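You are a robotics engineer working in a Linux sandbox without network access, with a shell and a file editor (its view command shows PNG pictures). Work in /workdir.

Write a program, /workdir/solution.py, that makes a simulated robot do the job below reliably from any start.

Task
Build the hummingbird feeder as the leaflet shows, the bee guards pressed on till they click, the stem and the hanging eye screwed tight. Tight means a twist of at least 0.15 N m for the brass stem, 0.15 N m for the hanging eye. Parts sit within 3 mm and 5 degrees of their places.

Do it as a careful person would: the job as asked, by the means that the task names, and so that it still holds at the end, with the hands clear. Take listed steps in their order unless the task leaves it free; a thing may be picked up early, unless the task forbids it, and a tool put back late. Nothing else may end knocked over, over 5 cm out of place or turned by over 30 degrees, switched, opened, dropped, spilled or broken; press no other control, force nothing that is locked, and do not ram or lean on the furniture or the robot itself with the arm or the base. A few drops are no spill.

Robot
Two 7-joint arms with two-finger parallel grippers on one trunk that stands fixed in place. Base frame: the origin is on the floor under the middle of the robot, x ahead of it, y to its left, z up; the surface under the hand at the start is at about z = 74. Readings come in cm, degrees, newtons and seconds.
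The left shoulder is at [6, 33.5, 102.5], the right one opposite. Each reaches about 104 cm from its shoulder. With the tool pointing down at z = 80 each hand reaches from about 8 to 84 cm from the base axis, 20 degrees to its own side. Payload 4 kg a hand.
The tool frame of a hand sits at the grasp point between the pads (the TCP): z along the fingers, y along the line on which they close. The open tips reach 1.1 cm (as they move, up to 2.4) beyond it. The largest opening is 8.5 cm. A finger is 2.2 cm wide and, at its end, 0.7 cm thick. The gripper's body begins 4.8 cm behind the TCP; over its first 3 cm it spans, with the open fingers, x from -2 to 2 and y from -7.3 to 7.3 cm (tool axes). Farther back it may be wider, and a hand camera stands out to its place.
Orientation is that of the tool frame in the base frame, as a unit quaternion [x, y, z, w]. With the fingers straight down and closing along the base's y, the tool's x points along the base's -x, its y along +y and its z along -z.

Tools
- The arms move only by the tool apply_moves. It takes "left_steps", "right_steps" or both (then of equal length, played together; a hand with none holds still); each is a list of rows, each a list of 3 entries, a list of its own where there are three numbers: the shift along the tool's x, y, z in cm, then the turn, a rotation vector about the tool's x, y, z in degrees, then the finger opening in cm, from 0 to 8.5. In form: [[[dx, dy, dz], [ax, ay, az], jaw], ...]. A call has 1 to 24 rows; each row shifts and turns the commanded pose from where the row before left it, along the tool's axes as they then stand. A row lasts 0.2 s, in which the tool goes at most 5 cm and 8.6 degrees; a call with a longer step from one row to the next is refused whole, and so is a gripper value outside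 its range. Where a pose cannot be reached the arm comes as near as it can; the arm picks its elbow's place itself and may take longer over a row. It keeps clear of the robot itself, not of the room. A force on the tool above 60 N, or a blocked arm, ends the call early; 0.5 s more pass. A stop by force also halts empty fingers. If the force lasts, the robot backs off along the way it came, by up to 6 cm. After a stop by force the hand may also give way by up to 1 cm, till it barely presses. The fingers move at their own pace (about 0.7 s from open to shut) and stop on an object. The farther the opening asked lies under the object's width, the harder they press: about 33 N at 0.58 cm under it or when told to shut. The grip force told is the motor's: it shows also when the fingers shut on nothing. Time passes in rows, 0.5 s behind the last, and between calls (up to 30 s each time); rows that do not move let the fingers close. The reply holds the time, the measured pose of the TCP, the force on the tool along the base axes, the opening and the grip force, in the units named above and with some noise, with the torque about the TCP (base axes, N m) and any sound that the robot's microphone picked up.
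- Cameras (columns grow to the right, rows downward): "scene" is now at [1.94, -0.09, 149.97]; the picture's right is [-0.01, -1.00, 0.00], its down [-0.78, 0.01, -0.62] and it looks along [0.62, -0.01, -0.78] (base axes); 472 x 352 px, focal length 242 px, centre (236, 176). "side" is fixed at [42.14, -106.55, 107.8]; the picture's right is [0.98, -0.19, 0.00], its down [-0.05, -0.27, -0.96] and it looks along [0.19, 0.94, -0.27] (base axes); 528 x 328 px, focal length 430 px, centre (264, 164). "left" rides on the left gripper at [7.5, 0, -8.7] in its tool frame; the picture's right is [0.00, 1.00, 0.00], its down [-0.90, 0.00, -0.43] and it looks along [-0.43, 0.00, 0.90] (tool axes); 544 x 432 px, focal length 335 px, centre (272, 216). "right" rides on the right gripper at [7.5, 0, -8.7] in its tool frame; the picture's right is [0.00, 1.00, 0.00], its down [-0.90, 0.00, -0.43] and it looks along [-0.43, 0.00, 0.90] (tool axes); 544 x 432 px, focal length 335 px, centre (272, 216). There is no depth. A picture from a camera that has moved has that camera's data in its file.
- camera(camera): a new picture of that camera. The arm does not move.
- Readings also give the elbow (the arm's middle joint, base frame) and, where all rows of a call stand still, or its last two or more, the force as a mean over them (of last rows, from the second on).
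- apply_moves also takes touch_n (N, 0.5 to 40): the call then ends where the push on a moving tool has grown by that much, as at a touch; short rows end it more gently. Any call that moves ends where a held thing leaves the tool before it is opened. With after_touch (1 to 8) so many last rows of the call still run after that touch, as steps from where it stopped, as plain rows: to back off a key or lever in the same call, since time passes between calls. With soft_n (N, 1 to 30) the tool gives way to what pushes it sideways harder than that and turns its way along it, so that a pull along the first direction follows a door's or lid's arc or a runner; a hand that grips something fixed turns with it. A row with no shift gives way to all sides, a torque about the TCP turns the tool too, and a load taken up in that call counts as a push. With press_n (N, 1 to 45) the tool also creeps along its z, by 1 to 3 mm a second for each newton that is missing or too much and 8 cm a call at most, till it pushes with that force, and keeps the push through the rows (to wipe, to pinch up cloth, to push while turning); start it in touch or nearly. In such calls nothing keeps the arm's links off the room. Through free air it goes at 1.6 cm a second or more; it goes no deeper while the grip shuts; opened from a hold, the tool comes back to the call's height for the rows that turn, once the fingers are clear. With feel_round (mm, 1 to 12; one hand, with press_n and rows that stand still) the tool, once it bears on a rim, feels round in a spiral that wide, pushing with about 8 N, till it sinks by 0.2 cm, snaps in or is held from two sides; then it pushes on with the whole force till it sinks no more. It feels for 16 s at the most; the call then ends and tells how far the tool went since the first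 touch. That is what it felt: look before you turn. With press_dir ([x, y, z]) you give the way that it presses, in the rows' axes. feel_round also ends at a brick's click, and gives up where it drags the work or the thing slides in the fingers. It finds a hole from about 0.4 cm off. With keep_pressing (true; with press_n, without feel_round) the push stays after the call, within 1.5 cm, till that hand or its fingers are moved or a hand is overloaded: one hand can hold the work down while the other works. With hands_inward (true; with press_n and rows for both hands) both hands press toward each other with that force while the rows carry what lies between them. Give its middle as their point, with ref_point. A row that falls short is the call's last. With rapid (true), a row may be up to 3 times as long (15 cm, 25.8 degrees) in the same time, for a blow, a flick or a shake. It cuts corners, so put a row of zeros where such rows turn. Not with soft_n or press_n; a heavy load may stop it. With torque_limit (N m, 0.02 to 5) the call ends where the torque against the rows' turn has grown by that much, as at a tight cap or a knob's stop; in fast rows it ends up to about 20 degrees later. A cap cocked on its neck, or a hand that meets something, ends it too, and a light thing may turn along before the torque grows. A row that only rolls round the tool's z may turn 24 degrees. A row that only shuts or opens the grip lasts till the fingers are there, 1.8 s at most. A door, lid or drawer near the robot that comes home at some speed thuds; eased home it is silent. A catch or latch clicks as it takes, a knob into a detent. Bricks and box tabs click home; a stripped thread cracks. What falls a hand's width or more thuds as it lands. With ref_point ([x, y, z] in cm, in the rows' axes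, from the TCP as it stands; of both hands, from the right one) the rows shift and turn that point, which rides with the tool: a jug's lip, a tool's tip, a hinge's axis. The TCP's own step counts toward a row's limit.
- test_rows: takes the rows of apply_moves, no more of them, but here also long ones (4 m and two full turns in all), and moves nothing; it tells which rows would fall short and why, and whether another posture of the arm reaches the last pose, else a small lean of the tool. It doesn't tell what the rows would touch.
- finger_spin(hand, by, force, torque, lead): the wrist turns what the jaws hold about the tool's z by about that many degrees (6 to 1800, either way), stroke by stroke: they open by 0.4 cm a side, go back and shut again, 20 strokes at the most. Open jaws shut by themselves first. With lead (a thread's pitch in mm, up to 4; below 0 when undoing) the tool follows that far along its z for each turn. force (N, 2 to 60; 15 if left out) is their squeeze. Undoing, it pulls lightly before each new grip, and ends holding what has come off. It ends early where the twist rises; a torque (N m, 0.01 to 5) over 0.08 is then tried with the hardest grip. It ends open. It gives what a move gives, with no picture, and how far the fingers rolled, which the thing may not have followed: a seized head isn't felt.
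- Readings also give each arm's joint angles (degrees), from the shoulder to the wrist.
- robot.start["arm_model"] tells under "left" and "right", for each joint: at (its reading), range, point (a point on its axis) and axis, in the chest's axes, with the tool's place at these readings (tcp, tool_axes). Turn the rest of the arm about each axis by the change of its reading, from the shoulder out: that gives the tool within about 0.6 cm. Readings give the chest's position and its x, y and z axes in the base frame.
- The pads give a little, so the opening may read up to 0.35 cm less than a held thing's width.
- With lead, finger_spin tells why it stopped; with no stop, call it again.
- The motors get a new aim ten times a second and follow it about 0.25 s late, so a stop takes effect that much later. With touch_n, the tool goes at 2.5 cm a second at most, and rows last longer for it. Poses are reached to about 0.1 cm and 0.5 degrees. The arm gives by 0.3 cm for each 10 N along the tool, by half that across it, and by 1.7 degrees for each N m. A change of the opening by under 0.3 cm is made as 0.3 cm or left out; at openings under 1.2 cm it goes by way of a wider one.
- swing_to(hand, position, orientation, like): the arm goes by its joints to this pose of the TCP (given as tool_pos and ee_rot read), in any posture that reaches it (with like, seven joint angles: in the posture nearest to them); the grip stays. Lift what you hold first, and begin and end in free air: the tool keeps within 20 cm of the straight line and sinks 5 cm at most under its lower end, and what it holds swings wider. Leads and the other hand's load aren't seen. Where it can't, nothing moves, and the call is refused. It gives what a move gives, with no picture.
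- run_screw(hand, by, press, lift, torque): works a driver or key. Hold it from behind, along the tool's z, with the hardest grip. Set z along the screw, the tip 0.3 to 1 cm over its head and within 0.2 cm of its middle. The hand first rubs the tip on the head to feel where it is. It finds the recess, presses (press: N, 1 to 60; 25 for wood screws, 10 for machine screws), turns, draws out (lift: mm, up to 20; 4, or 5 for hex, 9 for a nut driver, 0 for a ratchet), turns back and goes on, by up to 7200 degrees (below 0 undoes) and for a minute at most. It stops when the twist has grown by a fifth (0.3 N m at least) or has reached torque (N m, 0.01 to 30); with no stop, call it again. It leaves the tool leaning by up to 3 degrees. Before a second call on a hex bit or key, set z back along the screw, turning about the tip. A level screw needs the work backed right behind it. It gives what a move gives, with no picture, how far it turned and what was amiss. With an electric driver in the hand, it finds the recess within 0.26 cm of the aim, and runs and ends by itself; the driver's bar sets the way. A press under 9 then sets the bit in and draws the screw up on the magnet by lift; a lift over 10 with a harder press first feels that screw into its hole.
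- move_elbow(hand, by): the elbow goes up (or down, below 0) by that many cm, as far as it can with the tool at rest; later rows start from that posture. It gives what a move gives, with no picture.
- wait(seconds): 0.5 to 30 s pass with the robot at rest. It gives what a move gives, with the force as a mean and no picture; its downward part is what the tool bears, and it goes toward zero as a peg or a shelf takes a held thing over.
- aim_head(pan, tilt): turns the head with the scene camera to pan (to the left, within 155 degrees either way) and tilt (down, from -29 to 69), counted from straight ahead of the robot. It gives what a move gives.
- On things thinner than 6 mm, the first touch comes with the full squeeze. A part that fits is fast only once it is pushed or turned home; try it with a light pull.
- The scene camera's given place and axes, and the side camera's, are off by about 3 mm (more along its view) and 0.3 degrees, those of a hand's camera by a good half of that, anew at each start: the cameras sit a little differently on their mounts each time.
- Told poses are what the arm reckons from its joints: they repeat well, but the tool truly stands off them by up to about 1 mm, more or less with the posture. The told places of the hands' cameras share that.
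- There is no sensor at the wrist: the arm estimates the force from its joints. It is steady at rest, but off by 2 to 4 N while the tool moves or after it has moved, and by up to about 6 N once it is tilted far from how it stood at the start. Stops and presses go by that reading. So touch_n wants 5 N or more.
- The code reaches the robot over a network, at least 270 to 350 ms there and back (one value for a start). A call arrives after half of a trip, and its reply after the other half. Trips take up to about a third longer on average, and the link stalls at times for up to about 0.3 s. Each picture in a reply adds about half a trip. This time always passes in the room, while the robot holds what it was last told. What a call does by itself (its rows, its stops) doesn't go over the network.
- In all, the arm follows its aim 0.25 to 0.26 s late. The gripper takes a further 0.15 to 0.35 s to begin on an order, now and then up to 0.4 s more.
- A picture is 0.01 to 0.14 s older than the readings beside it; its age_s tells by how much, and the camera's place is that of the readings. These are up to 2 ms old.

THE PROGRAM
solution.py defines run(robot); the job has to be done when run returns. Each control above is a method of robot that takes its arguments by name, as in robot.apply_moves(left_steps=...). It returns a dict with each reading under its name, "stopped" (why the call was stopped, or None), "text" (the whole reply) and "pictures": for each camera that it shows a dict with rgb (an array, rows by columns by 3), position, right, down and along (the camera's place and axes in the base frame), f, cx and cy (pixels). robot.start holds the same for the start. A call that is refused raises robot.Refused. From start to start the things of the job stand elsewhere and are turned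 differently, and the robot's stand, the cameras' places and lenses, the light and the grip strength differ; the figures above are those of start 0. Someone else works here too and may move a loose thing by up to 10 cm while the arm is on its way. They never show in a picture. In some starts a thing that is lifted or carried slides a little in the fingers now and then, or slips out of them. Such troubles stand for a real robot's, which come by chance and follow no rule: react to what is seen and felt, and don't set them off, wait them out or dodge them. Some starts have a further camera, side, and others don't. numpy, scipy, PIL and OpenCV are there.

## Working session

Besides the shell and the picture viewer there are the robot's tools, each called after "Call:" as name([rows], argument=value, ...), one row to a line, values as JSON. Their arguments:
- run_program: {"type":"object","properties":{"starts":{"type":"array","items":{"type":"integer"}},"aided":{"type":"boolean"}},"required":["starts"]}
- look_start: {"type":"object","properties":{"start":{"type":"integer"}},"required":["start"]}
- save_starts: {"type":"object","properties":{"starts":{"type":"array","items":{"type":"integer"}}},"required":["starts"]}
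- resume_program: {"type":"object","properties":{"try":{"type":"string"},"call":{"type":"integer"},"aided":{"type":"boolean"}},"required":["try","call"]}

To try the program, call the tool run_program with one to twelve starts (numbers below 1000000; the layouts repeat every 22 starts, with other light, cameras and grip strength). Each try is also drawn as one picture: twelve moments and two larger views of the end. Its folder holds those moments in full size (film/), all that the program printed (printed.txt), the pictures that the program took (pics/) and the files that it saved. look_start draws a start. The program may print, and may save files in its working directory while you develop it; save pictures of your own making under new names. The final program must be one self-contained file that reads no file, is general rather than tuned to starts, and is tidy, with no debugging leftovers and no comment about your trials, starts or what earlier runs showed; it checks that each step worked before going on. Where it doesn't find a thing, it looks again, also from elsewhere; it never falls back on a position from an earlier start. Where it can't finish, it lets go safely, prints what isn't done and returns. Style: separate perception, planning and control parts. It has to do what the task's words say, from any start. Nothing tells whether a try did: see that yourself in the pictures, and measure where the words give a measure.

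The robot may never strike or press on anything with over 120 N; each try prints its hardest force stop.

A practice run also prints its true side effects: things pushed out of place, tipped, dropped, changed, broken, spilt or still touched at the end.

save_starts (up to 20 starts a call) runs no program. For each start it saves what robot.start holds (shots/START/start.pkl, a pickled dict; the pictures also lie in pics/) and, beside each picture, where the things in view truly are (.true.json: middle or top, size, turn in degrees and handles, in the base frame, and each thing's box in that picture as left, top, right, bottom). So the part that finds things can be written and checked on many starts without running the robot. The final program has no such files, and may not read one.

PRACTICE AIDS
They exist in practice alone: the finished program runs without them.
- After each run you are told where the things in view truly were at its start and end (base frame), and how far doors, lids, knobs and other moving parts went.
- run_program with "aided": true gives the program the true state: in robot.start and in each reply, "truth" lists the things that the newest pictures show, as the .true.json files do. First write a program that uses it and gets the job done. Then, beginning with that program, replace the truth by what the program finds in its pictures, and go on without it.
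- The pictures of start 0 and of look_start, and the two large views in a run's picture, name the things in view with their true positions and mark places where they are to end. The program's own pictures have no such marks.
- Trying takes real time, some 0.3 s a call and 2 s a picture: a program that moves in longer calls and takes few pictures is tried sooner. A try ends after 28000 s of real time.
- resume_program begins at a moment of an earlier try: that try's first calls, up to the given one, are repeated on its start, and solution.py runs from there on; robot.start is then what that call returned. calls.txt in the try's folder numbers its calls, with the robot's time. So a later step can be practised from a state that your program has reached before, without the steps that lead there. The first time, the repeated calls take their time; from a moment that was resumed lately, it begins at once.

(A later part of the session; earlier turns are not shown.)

Call:
run_program(starts=[0,1,2,3,4,5,6,7], aided=true)

```text
start 0: the program ran to its end; ended at 1156 s after 490 calls; force stops 0; side effects: none; picture: runs/026_start0/film.png
truly, at the start (base frame, cm): nectar dish middle [68.1, -3.5, 77.2], turned 57.0 degrees; perch ring middle [65.4, 23.5, 74.8], turned -76.0 degrees; feeder cover middle [63.2, -29.7, 75.4], turned -166.0 degrees; flower middle [47.5, 9.9, 74.6], turned 104.0 degrees; flower middle [86.9, -34.9, 74.6], turned 130.0 degrees; flower middle [63.2, -57.0, 74.6], turned 154.0 degrees; flower middle [44.2, -8.5, 74.6], turned 125.0 degrees; flower middle [48.7, -30.1, 74.6], turned -152.0 degrees; ant moat middle [34.6, 16.3, 75.4], turned 140.0 degrees; bee guard middle [73.7, -46.7, 74.8], turned 88.0 degrees;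 bee guard middle [46.8, -52.6, 74.8], turned 72.0 degrees; bee guard middle [68.8, -46.7, 74.8], turned 77.0 degrees; bee guard middle [65.1, -42.8, 74.8], turned -21.0 degrees; bee guard middle [46.0, -42.7, 74.8], turned 141.0 degrees; brass stem middle [42.9, 18.3, 75.0], turned -52.0 degrees; hanging eye middle [43.8, 37.4, 74.8], turned -132.0 degrees
truly, at the end (base frame, cm): nectar dish middle [58.7, -2.2, 77.2], turned 107.0 degrees; perch ring middle [58.6, -2.2, 76.3], turned -74.0 degrees; feeder cover middle [58.7, -2.1, 78.3], turned -113.0 degrees; flower middle [61.3, -6.5, 78.4], turned -20.0 degrees; flower middle [53.9, -0.2, 78.4], turned 104.0 degrees; flower middle [55.3, -6.0, 78.4], turned 72.0 degrees; flower middle [63.6, -0.9, 78.4], turned -35.0 degrees; flower middle [59.1, 2.9, 78.4], turned 23.0 degrees; ant moat middle [58.7, -2.3, 86.4], turned 4.0 degrees; bee guard middle [61.3, -6.5, 79.8], turned -24.0 degrees; bee guard middle [63.6, -1.0, 79.8], turned -65.0 degrees; bee guard middle [55.3, -6.0, 79.8], turned -79.0 degrees; bee guard middle [54.0, -0.1, 79.8], turned -146.0 degrees; bee guard middle [59.1, 3.0, 79.8], turned -46.0 degrees; brass stem middle [58.7, -2.2, 84.1], turned -105.0 degrees; hanging eye middle [58.7, -2.2, 90.4], turned -31.0 degrees
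144 The brass stem took a twist of 0.48 N m.
348 Trouble: the bee guard doesn't go on.
482 The hanging eye took a twist of 0.29 N m.
485 The feeder is built.
490 calls, 1156 s robot, 1483 s real

start 1: the program ran to its end; ended at 1188 s after 497 calls; force stops 0; side effects: none; picture: runs/026_start1/film.png
truly, at the start (base frame, cm): nectar dish middle [63.4, 6.6, 77.2], turned -77.0 degrees; perch ring middle [70.0, 30.0, 74.8], turned -97.0 degrees; feeder cover middle [69.0, -18.0, 75.4], turned -90.0 degrees; flower middle [57.3, -23.4, 74.6], turned 139.0 degrees; flower middle [39.6, 3.3, 74.6], turned 135.0 degrees; flower middle [49.3, -42.2, 74.6], turned -46.0 degrees; flower middle [39.9, -18.0, 74.6], turned -134.0 degrees; flower middle [69.9, -6.3, 74.6], turned -13.0 degrees; ant moat middle [50.5, 47.0, 75.4], turned 167.0 degrees; bee guard middle [80.1, -31.1, 74.8], turned 164.0 degrees; bee guard middle [50.1, -19.4, 74.8], turned 135.0 degrees; bee guard middle [77.3, -1.7, 74.8], turned -175.0 degrees; bee guard middle [68.4, -32.9, 74.8], turned 33.0 degrees; bee guard middle [55.6, -33.8, 74.8], turned -96.0 degrees; brass stem middle [47.5, 22.9, 75.0], turned -9.0 degrees; hanging eye middle [75.8, 50.3, 74.8], turned 155.0 degrees
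truly, at the end (base frame, cm): nectar dish middle [54.3, -2.2, 77.2], turned -40.0 degrees; perch ring middle [54.2, -2.2, 76.3], turned -109.0 degrees; feeder cover middle [54.3, -2.3, 78.3], turned -30.0 degrees; flower middle [49.3, -1.2, 78.4], turned 35.0 degrees; flower middle [59.0, -0.2, 78.4], turned -21.0 degrees; flower middle [57.8, -6.0, 78.4], turned -169.0 degrees; flower middle [53.8, 2.8, 78.4], turned 18.0 degrees; flower middle [51.8, -6.7, 78.4], turned 136.0 degrees; ant moat middle [54.4, -2.2, 86.4], turned -50.0 degrees; bee guard middle [57.7, -6.1, 79.8], turned 35.0 degrees; bee guard middle [53.8, 2.8, 79.8], turned -25.0 degrees; bee guard middle [51.8, -6.7, 79.8], turned -62.0 degrees; bee guard middle [59.0, -0.2, 79.8], turned -80.0 degrees; bee guard middle [49.3, -1.2, 79.8], turned 155.0 degrees; brass stem middle [54.3, -2.2, 84.1], turned 151.0 degrees; hanging eye middle [54.3, -2.2, 90.4], turned 118.0 degrees
33 Trouble: the fingers met something over the nectar dish.
90 Trouble: the brass stem slipped out of the fingers.
119 Trouble: the brass stem slipped out of the fingers.
195 The brass stem took a twist of -0.03 N m.
201 The brass stem took a twist of 0.36 N m.
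352 Trouble: no free way for the right arm.
478 The hanging eye took a twist of 0.04 N m.
484 The hanging eye took a twist of 0.12 N m.
489 The hanging eye took a twist of 0.28 N m.
492 The feeder is built.
497 calls, 1188 s robot, 1508 s real

start 2: the program ran to its end; ended at 1369 s after 558 calls; force stops 0; side effects: none; picture: runs/026_start2/film.png
truly, at the start (base frame, cm): nectar dish middle [62.1, -1.2, 77.2], turned -87.0 degrees; perch ring middle [65.0, 25.0, 74.8], turned -90.0 degrees; feeder cover middle [61.1, -24.1, 75.4], turned -166.0 degrees; flower middle [47.6, 0.8, 74.6], turned 64.0 degrees; flower middle [60.5, -41.4, 74.6], turned 158.0 degrees; flower middle [44.4, -32.0, 74.6], turned -174.0 degrees; flower middle [45.4, -22.0, 74.6], turned -61.0 degrees; flower middle [41.8, -7.0, 74.6], turned -79.0 degrees; ant moat middle [46.3, 19.4, 75.4], turned 127.0 degrees; bee guard middle [37.8, -25.8, 74.8], turned 114.0 degrees; bee guard middle [82.6, -39.7, 74.8], turned 16.0 degrees; bee guard middle [82.6, -30.3, 74.8], turned -149.0 degrees; bee guard middle [42.3, -38.8, 74.8], turned 130.0 degrees; bee guard middle [80.1, -9.6, 74.8], turned -102.0 degrees; brass stem middle [55.1, 10.7, 75.0], turned -124.0 degrees; hanging eye middle [60.9, 41.0, 74.8], turned 64.0 degrees
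truly, at the end (base frame, cm): nectar dish middle [55.2, -2.0, 77.2], turned -166.0 degrees; perch ring middle [55.1, -2.2, 76.3], turned 172.0 degrees; feeder cover middle [55.1, -2.0, 78.3], turned 132.0 degrees; flower middle [59.6, -4.6, 78.4], turned -20.0 degrees; flower middle [54.0, -7.1, 78.4], turned 42.0 degrees; flower middle [50.0, -2.6, 78.4], turned 69.0 degrees; flower middle [53.1, 2.6, 78.4], turned -174.0 degrees; flower middle [58.9, 1.3, 78.4], turned 50.0 degrees; ant moat middle [55.1, -2.0, 86.4], turned -40.0 degrees; bee guard middle [58.9, 1.4, 79.8], turned -58.0 degrees; bee guard middle [59.5, -4.6, 79.8], turned 97.0 degrees; bee guard middle [50.1, -2.5, 79.8], turned 130.0 degrees; bee guard middle [53.1, 2.6, 79.8], turned 13.0 degrees; bee guard middle [54.0, -7.0, 79.8], turned 20.0 degrees; brass stem middle [55.2, -2.0, 84.1], turned -153.0 degrees; hanging eye middle [55.2, -2.0, 90.4], turned 141.0 degrees
167 The brass stem took a twist of 0.23 N m.
277 Trouble: the fingers missed the bee guard.
355 Trouble: the bee guard didn't click.
396 Trouble: the fingers missed the bee guard.
427 Trouble: the bee guard didn't click.
544 The hanging eye took a twist of 0.07 N m.
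550 The hanging eye took a twist of 0.22 N m.
553 The feeder is built.
558 calls, 1369 s robot, 1721 s real

start 3: the program ran to its end; ended at 890 s after 388 calls; force stops 0; side effects: none; picture: runs/026_start3/film.png
truly, at the start (base frame, cm): nectar dish middle [63.0, 7.0, 77.2], turned -93.0 degrees; perch ring middle [63.2, 33.2, 74.8], turned -84.0 degrees; feeder cover middle [82.0, -36.3, 75.4], turned -154.0 degrees; flower middle [42.0, 10.5, 74.6], turned -67.0 degrees; flower middle [75.1, 5.1, 74.6], turned 69.0 degrees; flower middle [60.0, -28.3, 74.6], turned -123.0 degrees; flower middle [65.2, -39.6, 74.6], turned 74.0 degrees; flower middle [59.1, -14.6, 74.6], turned -8.0 degrees; ant moat middle [84.1, 35.6, 75.4], turned 82.0 degrees; bee guard middle [76.1, -12.3, 74.8], turned -16.0 degrees; bee guard middle [67.8, -23.7, 74.8], turned 16.0 degrees; bee guard middle [57.6, -9.3, 74.8], turned -161.0 degrees; bee guard middle [72.4, -18.7, 74.8], turned 109.0 degrees; bee guard middle [44.8, -19.8, 74.8], turned -161.0 degrees; brass stem middle [45.0, 38.8, 75.0], turned 121.0 degrees; hanging eye middle [40.5, 22.6, 74.8], turned -17.0 degrees
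truly, at the end (base frame, cm): nectar dish middle [45.5, -2.4, 77.2], turned -99.0 degrees; perch ring middle [45.4, -2.3, 76.3], turned -12.0 degrees; feeder cover middle [45.4, -2.4, 78.3], turned -53.0 degrees; flower middle [46.9, 2.5, 78.4], turned -61.0 degrees; flower middle [47.1, -7.3, 78.4], turned 178.0 degrees; flower middle [41.4, -5.5, 78.4], turned -61.0 degrees; flower middle [41.3, 0.5, 78.4], turned 140.0 degrees; flower middle [50.5, -2.2, 78.4], turned 11.0 degrees; ant moat middle [45.5, -2.4, 86.4], turned 28.0 degrees; bee guard middle [41.4, -5.5, 79.8], turned 1.0 degrees; bee guard middle [46.9, 2.5, 79.8], turned 16.0 degrees; bee guard middle [50.5, -2.3, 79.8], turned -152.0 degrees; bee guard middle [41.2, 0.5, 79.8], turned 176.0 degrees; bee guard middle [47.1, -7.2, 79.8], turned 175.0 degrees; brass stem middle [45.5, -2.4, 84.1], turned -149.0 degrees; hanging eye middle [40.9, 21.9, 74.8], turned -1.0 degrees
140 The brass stem took a twist of 0.64 N m.
315 Trouble: the fingers missed the hanging eye.
329 Trouble: the fingers missed the hanging eye.
343 Trouble: the fingers missed the hanging eye.
357 Trouble: the fingers missed the hanging eye.
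371 Trouble: the fingers missed the hanging eye.
385 Trouble: the fingers missed the hanging eye.
385 Not done: hanging eye put on, hanging eye screwed down, hanging eye tightened.
388 calls, 889 s robot, 873 s real

start 4: the program ran to its end; ended at 902 s after 363 calls; force stops 0; side effects: none; picture: runs/026_start4/film.png
truly, at the start (base frame, cm): nectar dish middle [47.2, 10.0, 77.2], turned -126.0 degrees; perch ring middle [69.2, 37.6, 74.8], turned -108.0 degrees; feeder cover middle [61.2, -17.7, 75.4], turned -83.0 degrees; flower middle [74.6, 9.5, 74.6], turned -27.0 degrees; flower middle [51.3, -37.7, 74.6], turned -12.0 degrees; flower middle [60.6, -32.1, 74.6], turned -138.0 degrees; flower middle [75.0, -34.5, 74.6], turned 27.0 degrees; flower middle [46.9, -18.8, 74.6], turned -126.0 degrees; ant moat middle [49.4, 40.7, 75.4], turned 114.0 degrees; bee guard middle [51.6, -4.0, 74.8], turned -8.0 degrees; bee guard middle [83.4, -18.2, 74.8], turned 60.0 degrees; bee guard middle [40.1, -17.5, 74.8], turned 112.0 degrees; bee guard middle [85.1, -25.9, 74.8], turned -16.0 degrees; bee guard middle [66.9, -32.2, 74.8], turned -103.0 degrees; brass stem middle [39.5, 34.7, 75.0], turned 103.0 degrees; hanging eye middle [49.6, 29.0, 74.8], turned -90.0 degrees
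truly, at the end (base frame, cm): nectar dish middle [48.3, 1.8, 77.2], turned 79.0 degrees; perch ring middle [48.3, 1.8, 76.3], turned 39.0 degrees; feeder cover middle [48.3, 1.8, 78.3], turned 147.0 degrees; flower middle [53.2, 0.5, 78.4], turned -102.0 degrees; flower middle [45.1, 5.8, 78.4], turned 26.0 degrees; flower middle [48.5, -3.4, 78.4], turned -157.0 degrees; flower middle [51.0, 6.1, 78.4], turned 76.0 degrees; flower middle [43.5, 0.0, 78.4], turned -92.0 degrees; ant moat middle [49.4, 40.7, 75.4], turned 114.0 degrees; bee guard middle [51.9, -8.9, 74.8], turned 19.0 degrees; bee guard middle [43.5, -0.1, 79.8], turned 94.0 degrees; bee guard middle [48.6, -3.3, 79.8], turned 112.0 degrees; bee guard middle [51.0, 6.1, 79.8], turned -96.0 degrees; bee guard middle [53.2, 0.5, 79.8], turned -65.0 degrees; brass stem middle [48.3, 1.8, 84.1], turned 17.0 degrees; hanging eye middle [49.6, 29.0, 74.8], turned -90.0 degrees
153 The brass stem took a twist of 0.09 N m.
159 The brass stem took a twist of 0.26 N m.
259 Trouble: the bee guard slipped out of the fingers.
281 Trouble: no way to take the bee guard.
338 Trouble: no way to take the bee guard.
343 Trouble: no way to take the bee guard.
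348 Trouble: no way to take the bee guard.
353 Trouble: no way to take the bee guard.
358 Trouble: no way to take the bee guard.
363 Trouble: no way to take the bee guard.
363 Not done: bee guard put on, ant moat put on, hanging eye put on, hanging eye screwed down, hanging eye tightened.
363 calls, 902 s robot, 899 s real

start 5: the program ran to its end; ended at 1140 s after 469 calls; force stops 0; side effects: none; picture: runs/026_start5/film.png
truly, at the start (base frame, cm): nectar dish middle [65.9, 19.1, 77.2], turned -89.0 degrees; perch ring middle [54.1, 44.9, 74.8], turned -91.0 degrees; feeder cover middle [69.5, -0.9, 75.4], turned -73.0 degrees; flower middle [55.9, -9.4, 74.6], turned 149.0 degrees; flower middle [52.2, 25.4, 74.6], turned 176.0 degrees; flower middle [43.3, 1.8, 74.6], turned -1.0 degrees; flower middle [48.3, 8.3, 74.6], turned -67.0 degrees; flower middle [60.0, -14.9, 74.6], turned -11.0 degrees; ant moat middle [73.5, 46.9, 75.4], turned 178.0 degrees; bee guard middle [44.1, -15.3, 74.8], turned 14.0 degrees; bee guard middle [56.6, -31.4, 74.8], turned 146.0 degrees; bee guard middle [65.7, -25.7, 74.8], turned 120.0 degrees; bee guard middle [84.1, -12.7, 74.8], turned 153.0 degrees; bee guard middle [38.6, -2.8, 74.8], turned 155.0 degrees; brass stem middle [64.0, 61.9, 75.0], turned 140.0 degrees; hanging eye middle [70.1, 33.9, 74.8], turned -10.0 degrees
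truly, at the end (base frame, cm): nectar dish middle [48.3, 5.3, 77.2], turned -51.0 degrees; perch ring middle [48.3, 5.3, 76.3], turned 16.0 degrees; feeder cover middle [48.3, 5.4, 78.3], turned -18.0 degrees; flower middle [46.6, 10.2, 78.4], turned -24.0 degrees; flower middle [46.8, 0.5, 78.4], turned -32.0 degrees; flower middle [52.3, 8.4, 78.4], turned -121.0 degrees; flower middle [52.4, 2.4, 78.4], turned -159.0 degrees; flower middle [43.2, 5.3, 78.4], turned -145.0 degrees; ant moat middle [48.2, 5.3, 86.4], turned -39.0 degrees; bee guard middle [46.6, 10.2, 79.8], turned -174.0 degrees; bee guard middle [52.4, 2.4, 79.8], turned 43.0 degrees; bee guard middle [43.2, 5.3, 79.8], turned 13.0 degrees; bee guard middle [46.7, 0.5, 79.8], turned -98.0 degrees; bee guard middle [52.4, 8.4, 79.8], turned 25.0 degrees; brass stem middle [48.3, 5.3, 84.1], turned -99.0 degrees; hanging eye middle [48.3, 5.3, 90.4], turned -49.0 degrees
159 The brass stem took a twist of 0.33 N m.
187 Trouble: the fingers missed the flower.
346 Trouble: the bee guard doesn't go on.
461 The hanging eye took a twist of 0.32 N m.
464 The feeder is built.
469 calls, 1139 s robot, 1352 s real

start 6: the program ran to its end; ended at 1172 s after 481 calls; force stops 0; side effects: none; picture: runs/026_start6/film.png
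truly, at the start (base frame, cm): nectar dish middle [45.9, 5.1, 77.2], turned -82.0 degrees; perch ring middle [68.6, 20.5, 74.8], turned -83.0 degrees; feeder cover middle [73.3, -13.8, 75.4], turned 174.0 degrees; flower middle [46.6, -41.0, 74.6], turned 72.0 degrees; flower middle [51.6, -9.7, 74.6], turned -137.0 degrees; flower middle [63.3, -28.7, 74.6], turned -101.0 degrees; flower middle [51.5, -32.2, 74.6], turned -70.0 degrees; flower middle [55.5, -18.4, 74.6], turned 93.0 degrees; ant moat middle [82.9, 39.9, 75.4], turned 98.0 degrees; bee guard middle [67.6, -28.1, 74.8], turned -173.0 degrees; bee guard middle [82.7, -31.0, 74.8], turned 156.0 degrees; bee guard middle [59.5, -2.5, 74.8], turned 38.0 degrees; bee guard middle [49.6, -19.6, 74.8], turned 179.0 degrees; bee guard middle [43.2, -25.2, 74.8], turned 108.0 degrees; brass stem middle [49.1, 24.1, 75.0], turned -104.0 degrees; hanging eye middle [63.2, 54.5, 74.8], turned -129.0 degrees
truly, at the end (base frame, cm): nectar dish middle [43.2, 8.5, 77.2], turned -26.0 degrees; perch ring middle [43.3, 8.5, 76.3], turned -107.0 degrees; feeder cover middle [43.2, 8.5, 78.3], turned -83.0 degrees; flower middle [42.3, 3.5, 78.4], turned -83.0 degrees; flower middle [41.0, 13.1, 78.4], turned 53.0 degrees; flower middle [46.8, 12.0, 78.4], turned 143.0 degrees; flower middle [47.7, 6.1, 78.4], turned 102.0 degrees; flower middle [38.2, 7.9, 78.4], turned 38.0 degrees; ant moat middle [43.2, 8.6, 86.4], turned -162.0 degrees; bee guard middle [42.2, 3.5, 79.8], turned 40.0 degrees; bee guard middle [47.6, 6.1, 79.8], turned 79.0 degrees; bee guard middle [41.0, 13.1, 79.8], turned -112.0 degrees; bee guard middle [46.9, 12.0, 79.8], turned 38.0 degrees; bee guard middle [38.1, 7.9, 79.8],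 turned 39.0 degrees; brass stem middle [43.2, 8.5, 84.1], turned 172.0 degrees; hanging eye middle [43.2, 8.5, 90.4], turned -112.0 degrees
37 Trouble: the fingers missed the perch ring.
155 The brass stem took a twist of 0.19 N m.
161 The brass stem took a twist of 0.21 N m.
206 Trouble: the flower doesn't go on.
465 The hanging eye took a twist of 0.08 N m.
471 The hanging eye took a twist of 0.25 N m.
474 The feeder is built.
481 calls, 1172 s robot, 1420 s real

start 7: the program ran to its end; ended at 1391 s after 570 calls; force stops 0; side effects: none; picture: runs/026_start7/film.png
truly, at the start (base frame, cm): nectar dish middle [59.6, 10.9, 77.2], turned -89.0 degrees; perch ring middle [62.2, 35.7, 74.8], turned -74.0 degrees; feeder cover middle [70.5, -10.7, 75.4], turned -98.0 degrees; flower middle [82.1, -33.3, 74.6], turned -34.0 degrees; flower middle [72.6, 6.9, 74.6], turned 70.0 degrees; flower middle [42.6, 4.0, 74.6], turned 39.0 degrees; flower middle [37.3, -30.1, 74.6], turned 3.0 degrees; flower middle [46.9, -23.7, 74.6], turned 19.0 degrees; ant moat middle [82.7, 54.0, 75.4], turned -56.0 degrees; bee guard middle [54.9, -4.9, 74.8], turned 32.0 degrees; bee guard middle [63.1, -30.8, 74.8], turned 92.0 degrees; bee guard middle [61.9, -40.3, 74.8], turned -5.0 degrees; bee guard middle [70.6, -32.0, 74.8], turned 17.0 degrees; bee guard middle [77.5, -26.7, 74.8], turned -73.0 degrees; brass stem middle [87.0, 26.8, 75.0], turned -75.0 degrees; hanging eye middle [60.3, 53.9, 74.8], turned -94.0 degrees
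truly, at the end (base frame, cm): nectar dish middle [45.7, 4.6, 77.2], turned 116.0 degrees; perch ring middle [45.8, 4.6, 76.3], turned 166.0 degrees; feeder cover middle [45.7, 4.5, 78.3], turned 163.0 degrees; flower middle [50.7, 4.6, 78.4], turned 148.0 degrees; flower middle [41.6, 1.4, 78.4], turned -155.0 degrees; flower middle [47.4, -0.3, 78.4], turned -67.0 degrees; flower middle [47.1, 9.3, 78.4], turned 172.0 degrees; flower middle [41.5, 7.4, 78.4], turned -147.0 degrees; ant moat middle [45.7, 4.6, 86.4], turned 86.0 degrees; bee guard middle [41.5, 7.4, 79.8], turned -75.0 degrees; bee guard middle [41.6, 1.4, 79.8], turned -15.0 degrees; bee guard middle [50.8, 4.6, 79.8], turned -167.0 degrees; bee guard middle [47.3, -0.3, 79.8], turned -79.0 degrees; bee guard middle [47.1, 9.4, 79.8], turned -179.0 degrees; brass stem middle [45.7, 4.6, 84.1], turned 50.0 degrees; hanging eye middle [45.7, 4.6, 90.4], turned -82.0 degrees
159 The brass stem took a twist of 0.00 N m.
165 The brass stem took a twist of 0.10 N m.
171 The brass stem took a twist of 0.09 N m.
177 The brass stem took a twist of 0.14 N m.
183 The brass stem took a twist of 0.12 N m.
189 The brass stem took a twist of 0.32 N m.
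215 Trouble: the fingers missed the flower.
289 Trouble: the bee guard didn't click.
349 Trouble: the bee guard didn't click.
397 Trouble: the bee guard didn't click.
441 Trouble: the bee guard didn't click.
560 The hanging eye took a twist of 0.32 N m.
563 The feeder is built.
570 calls, 1391 s robot, 1784 s real
```

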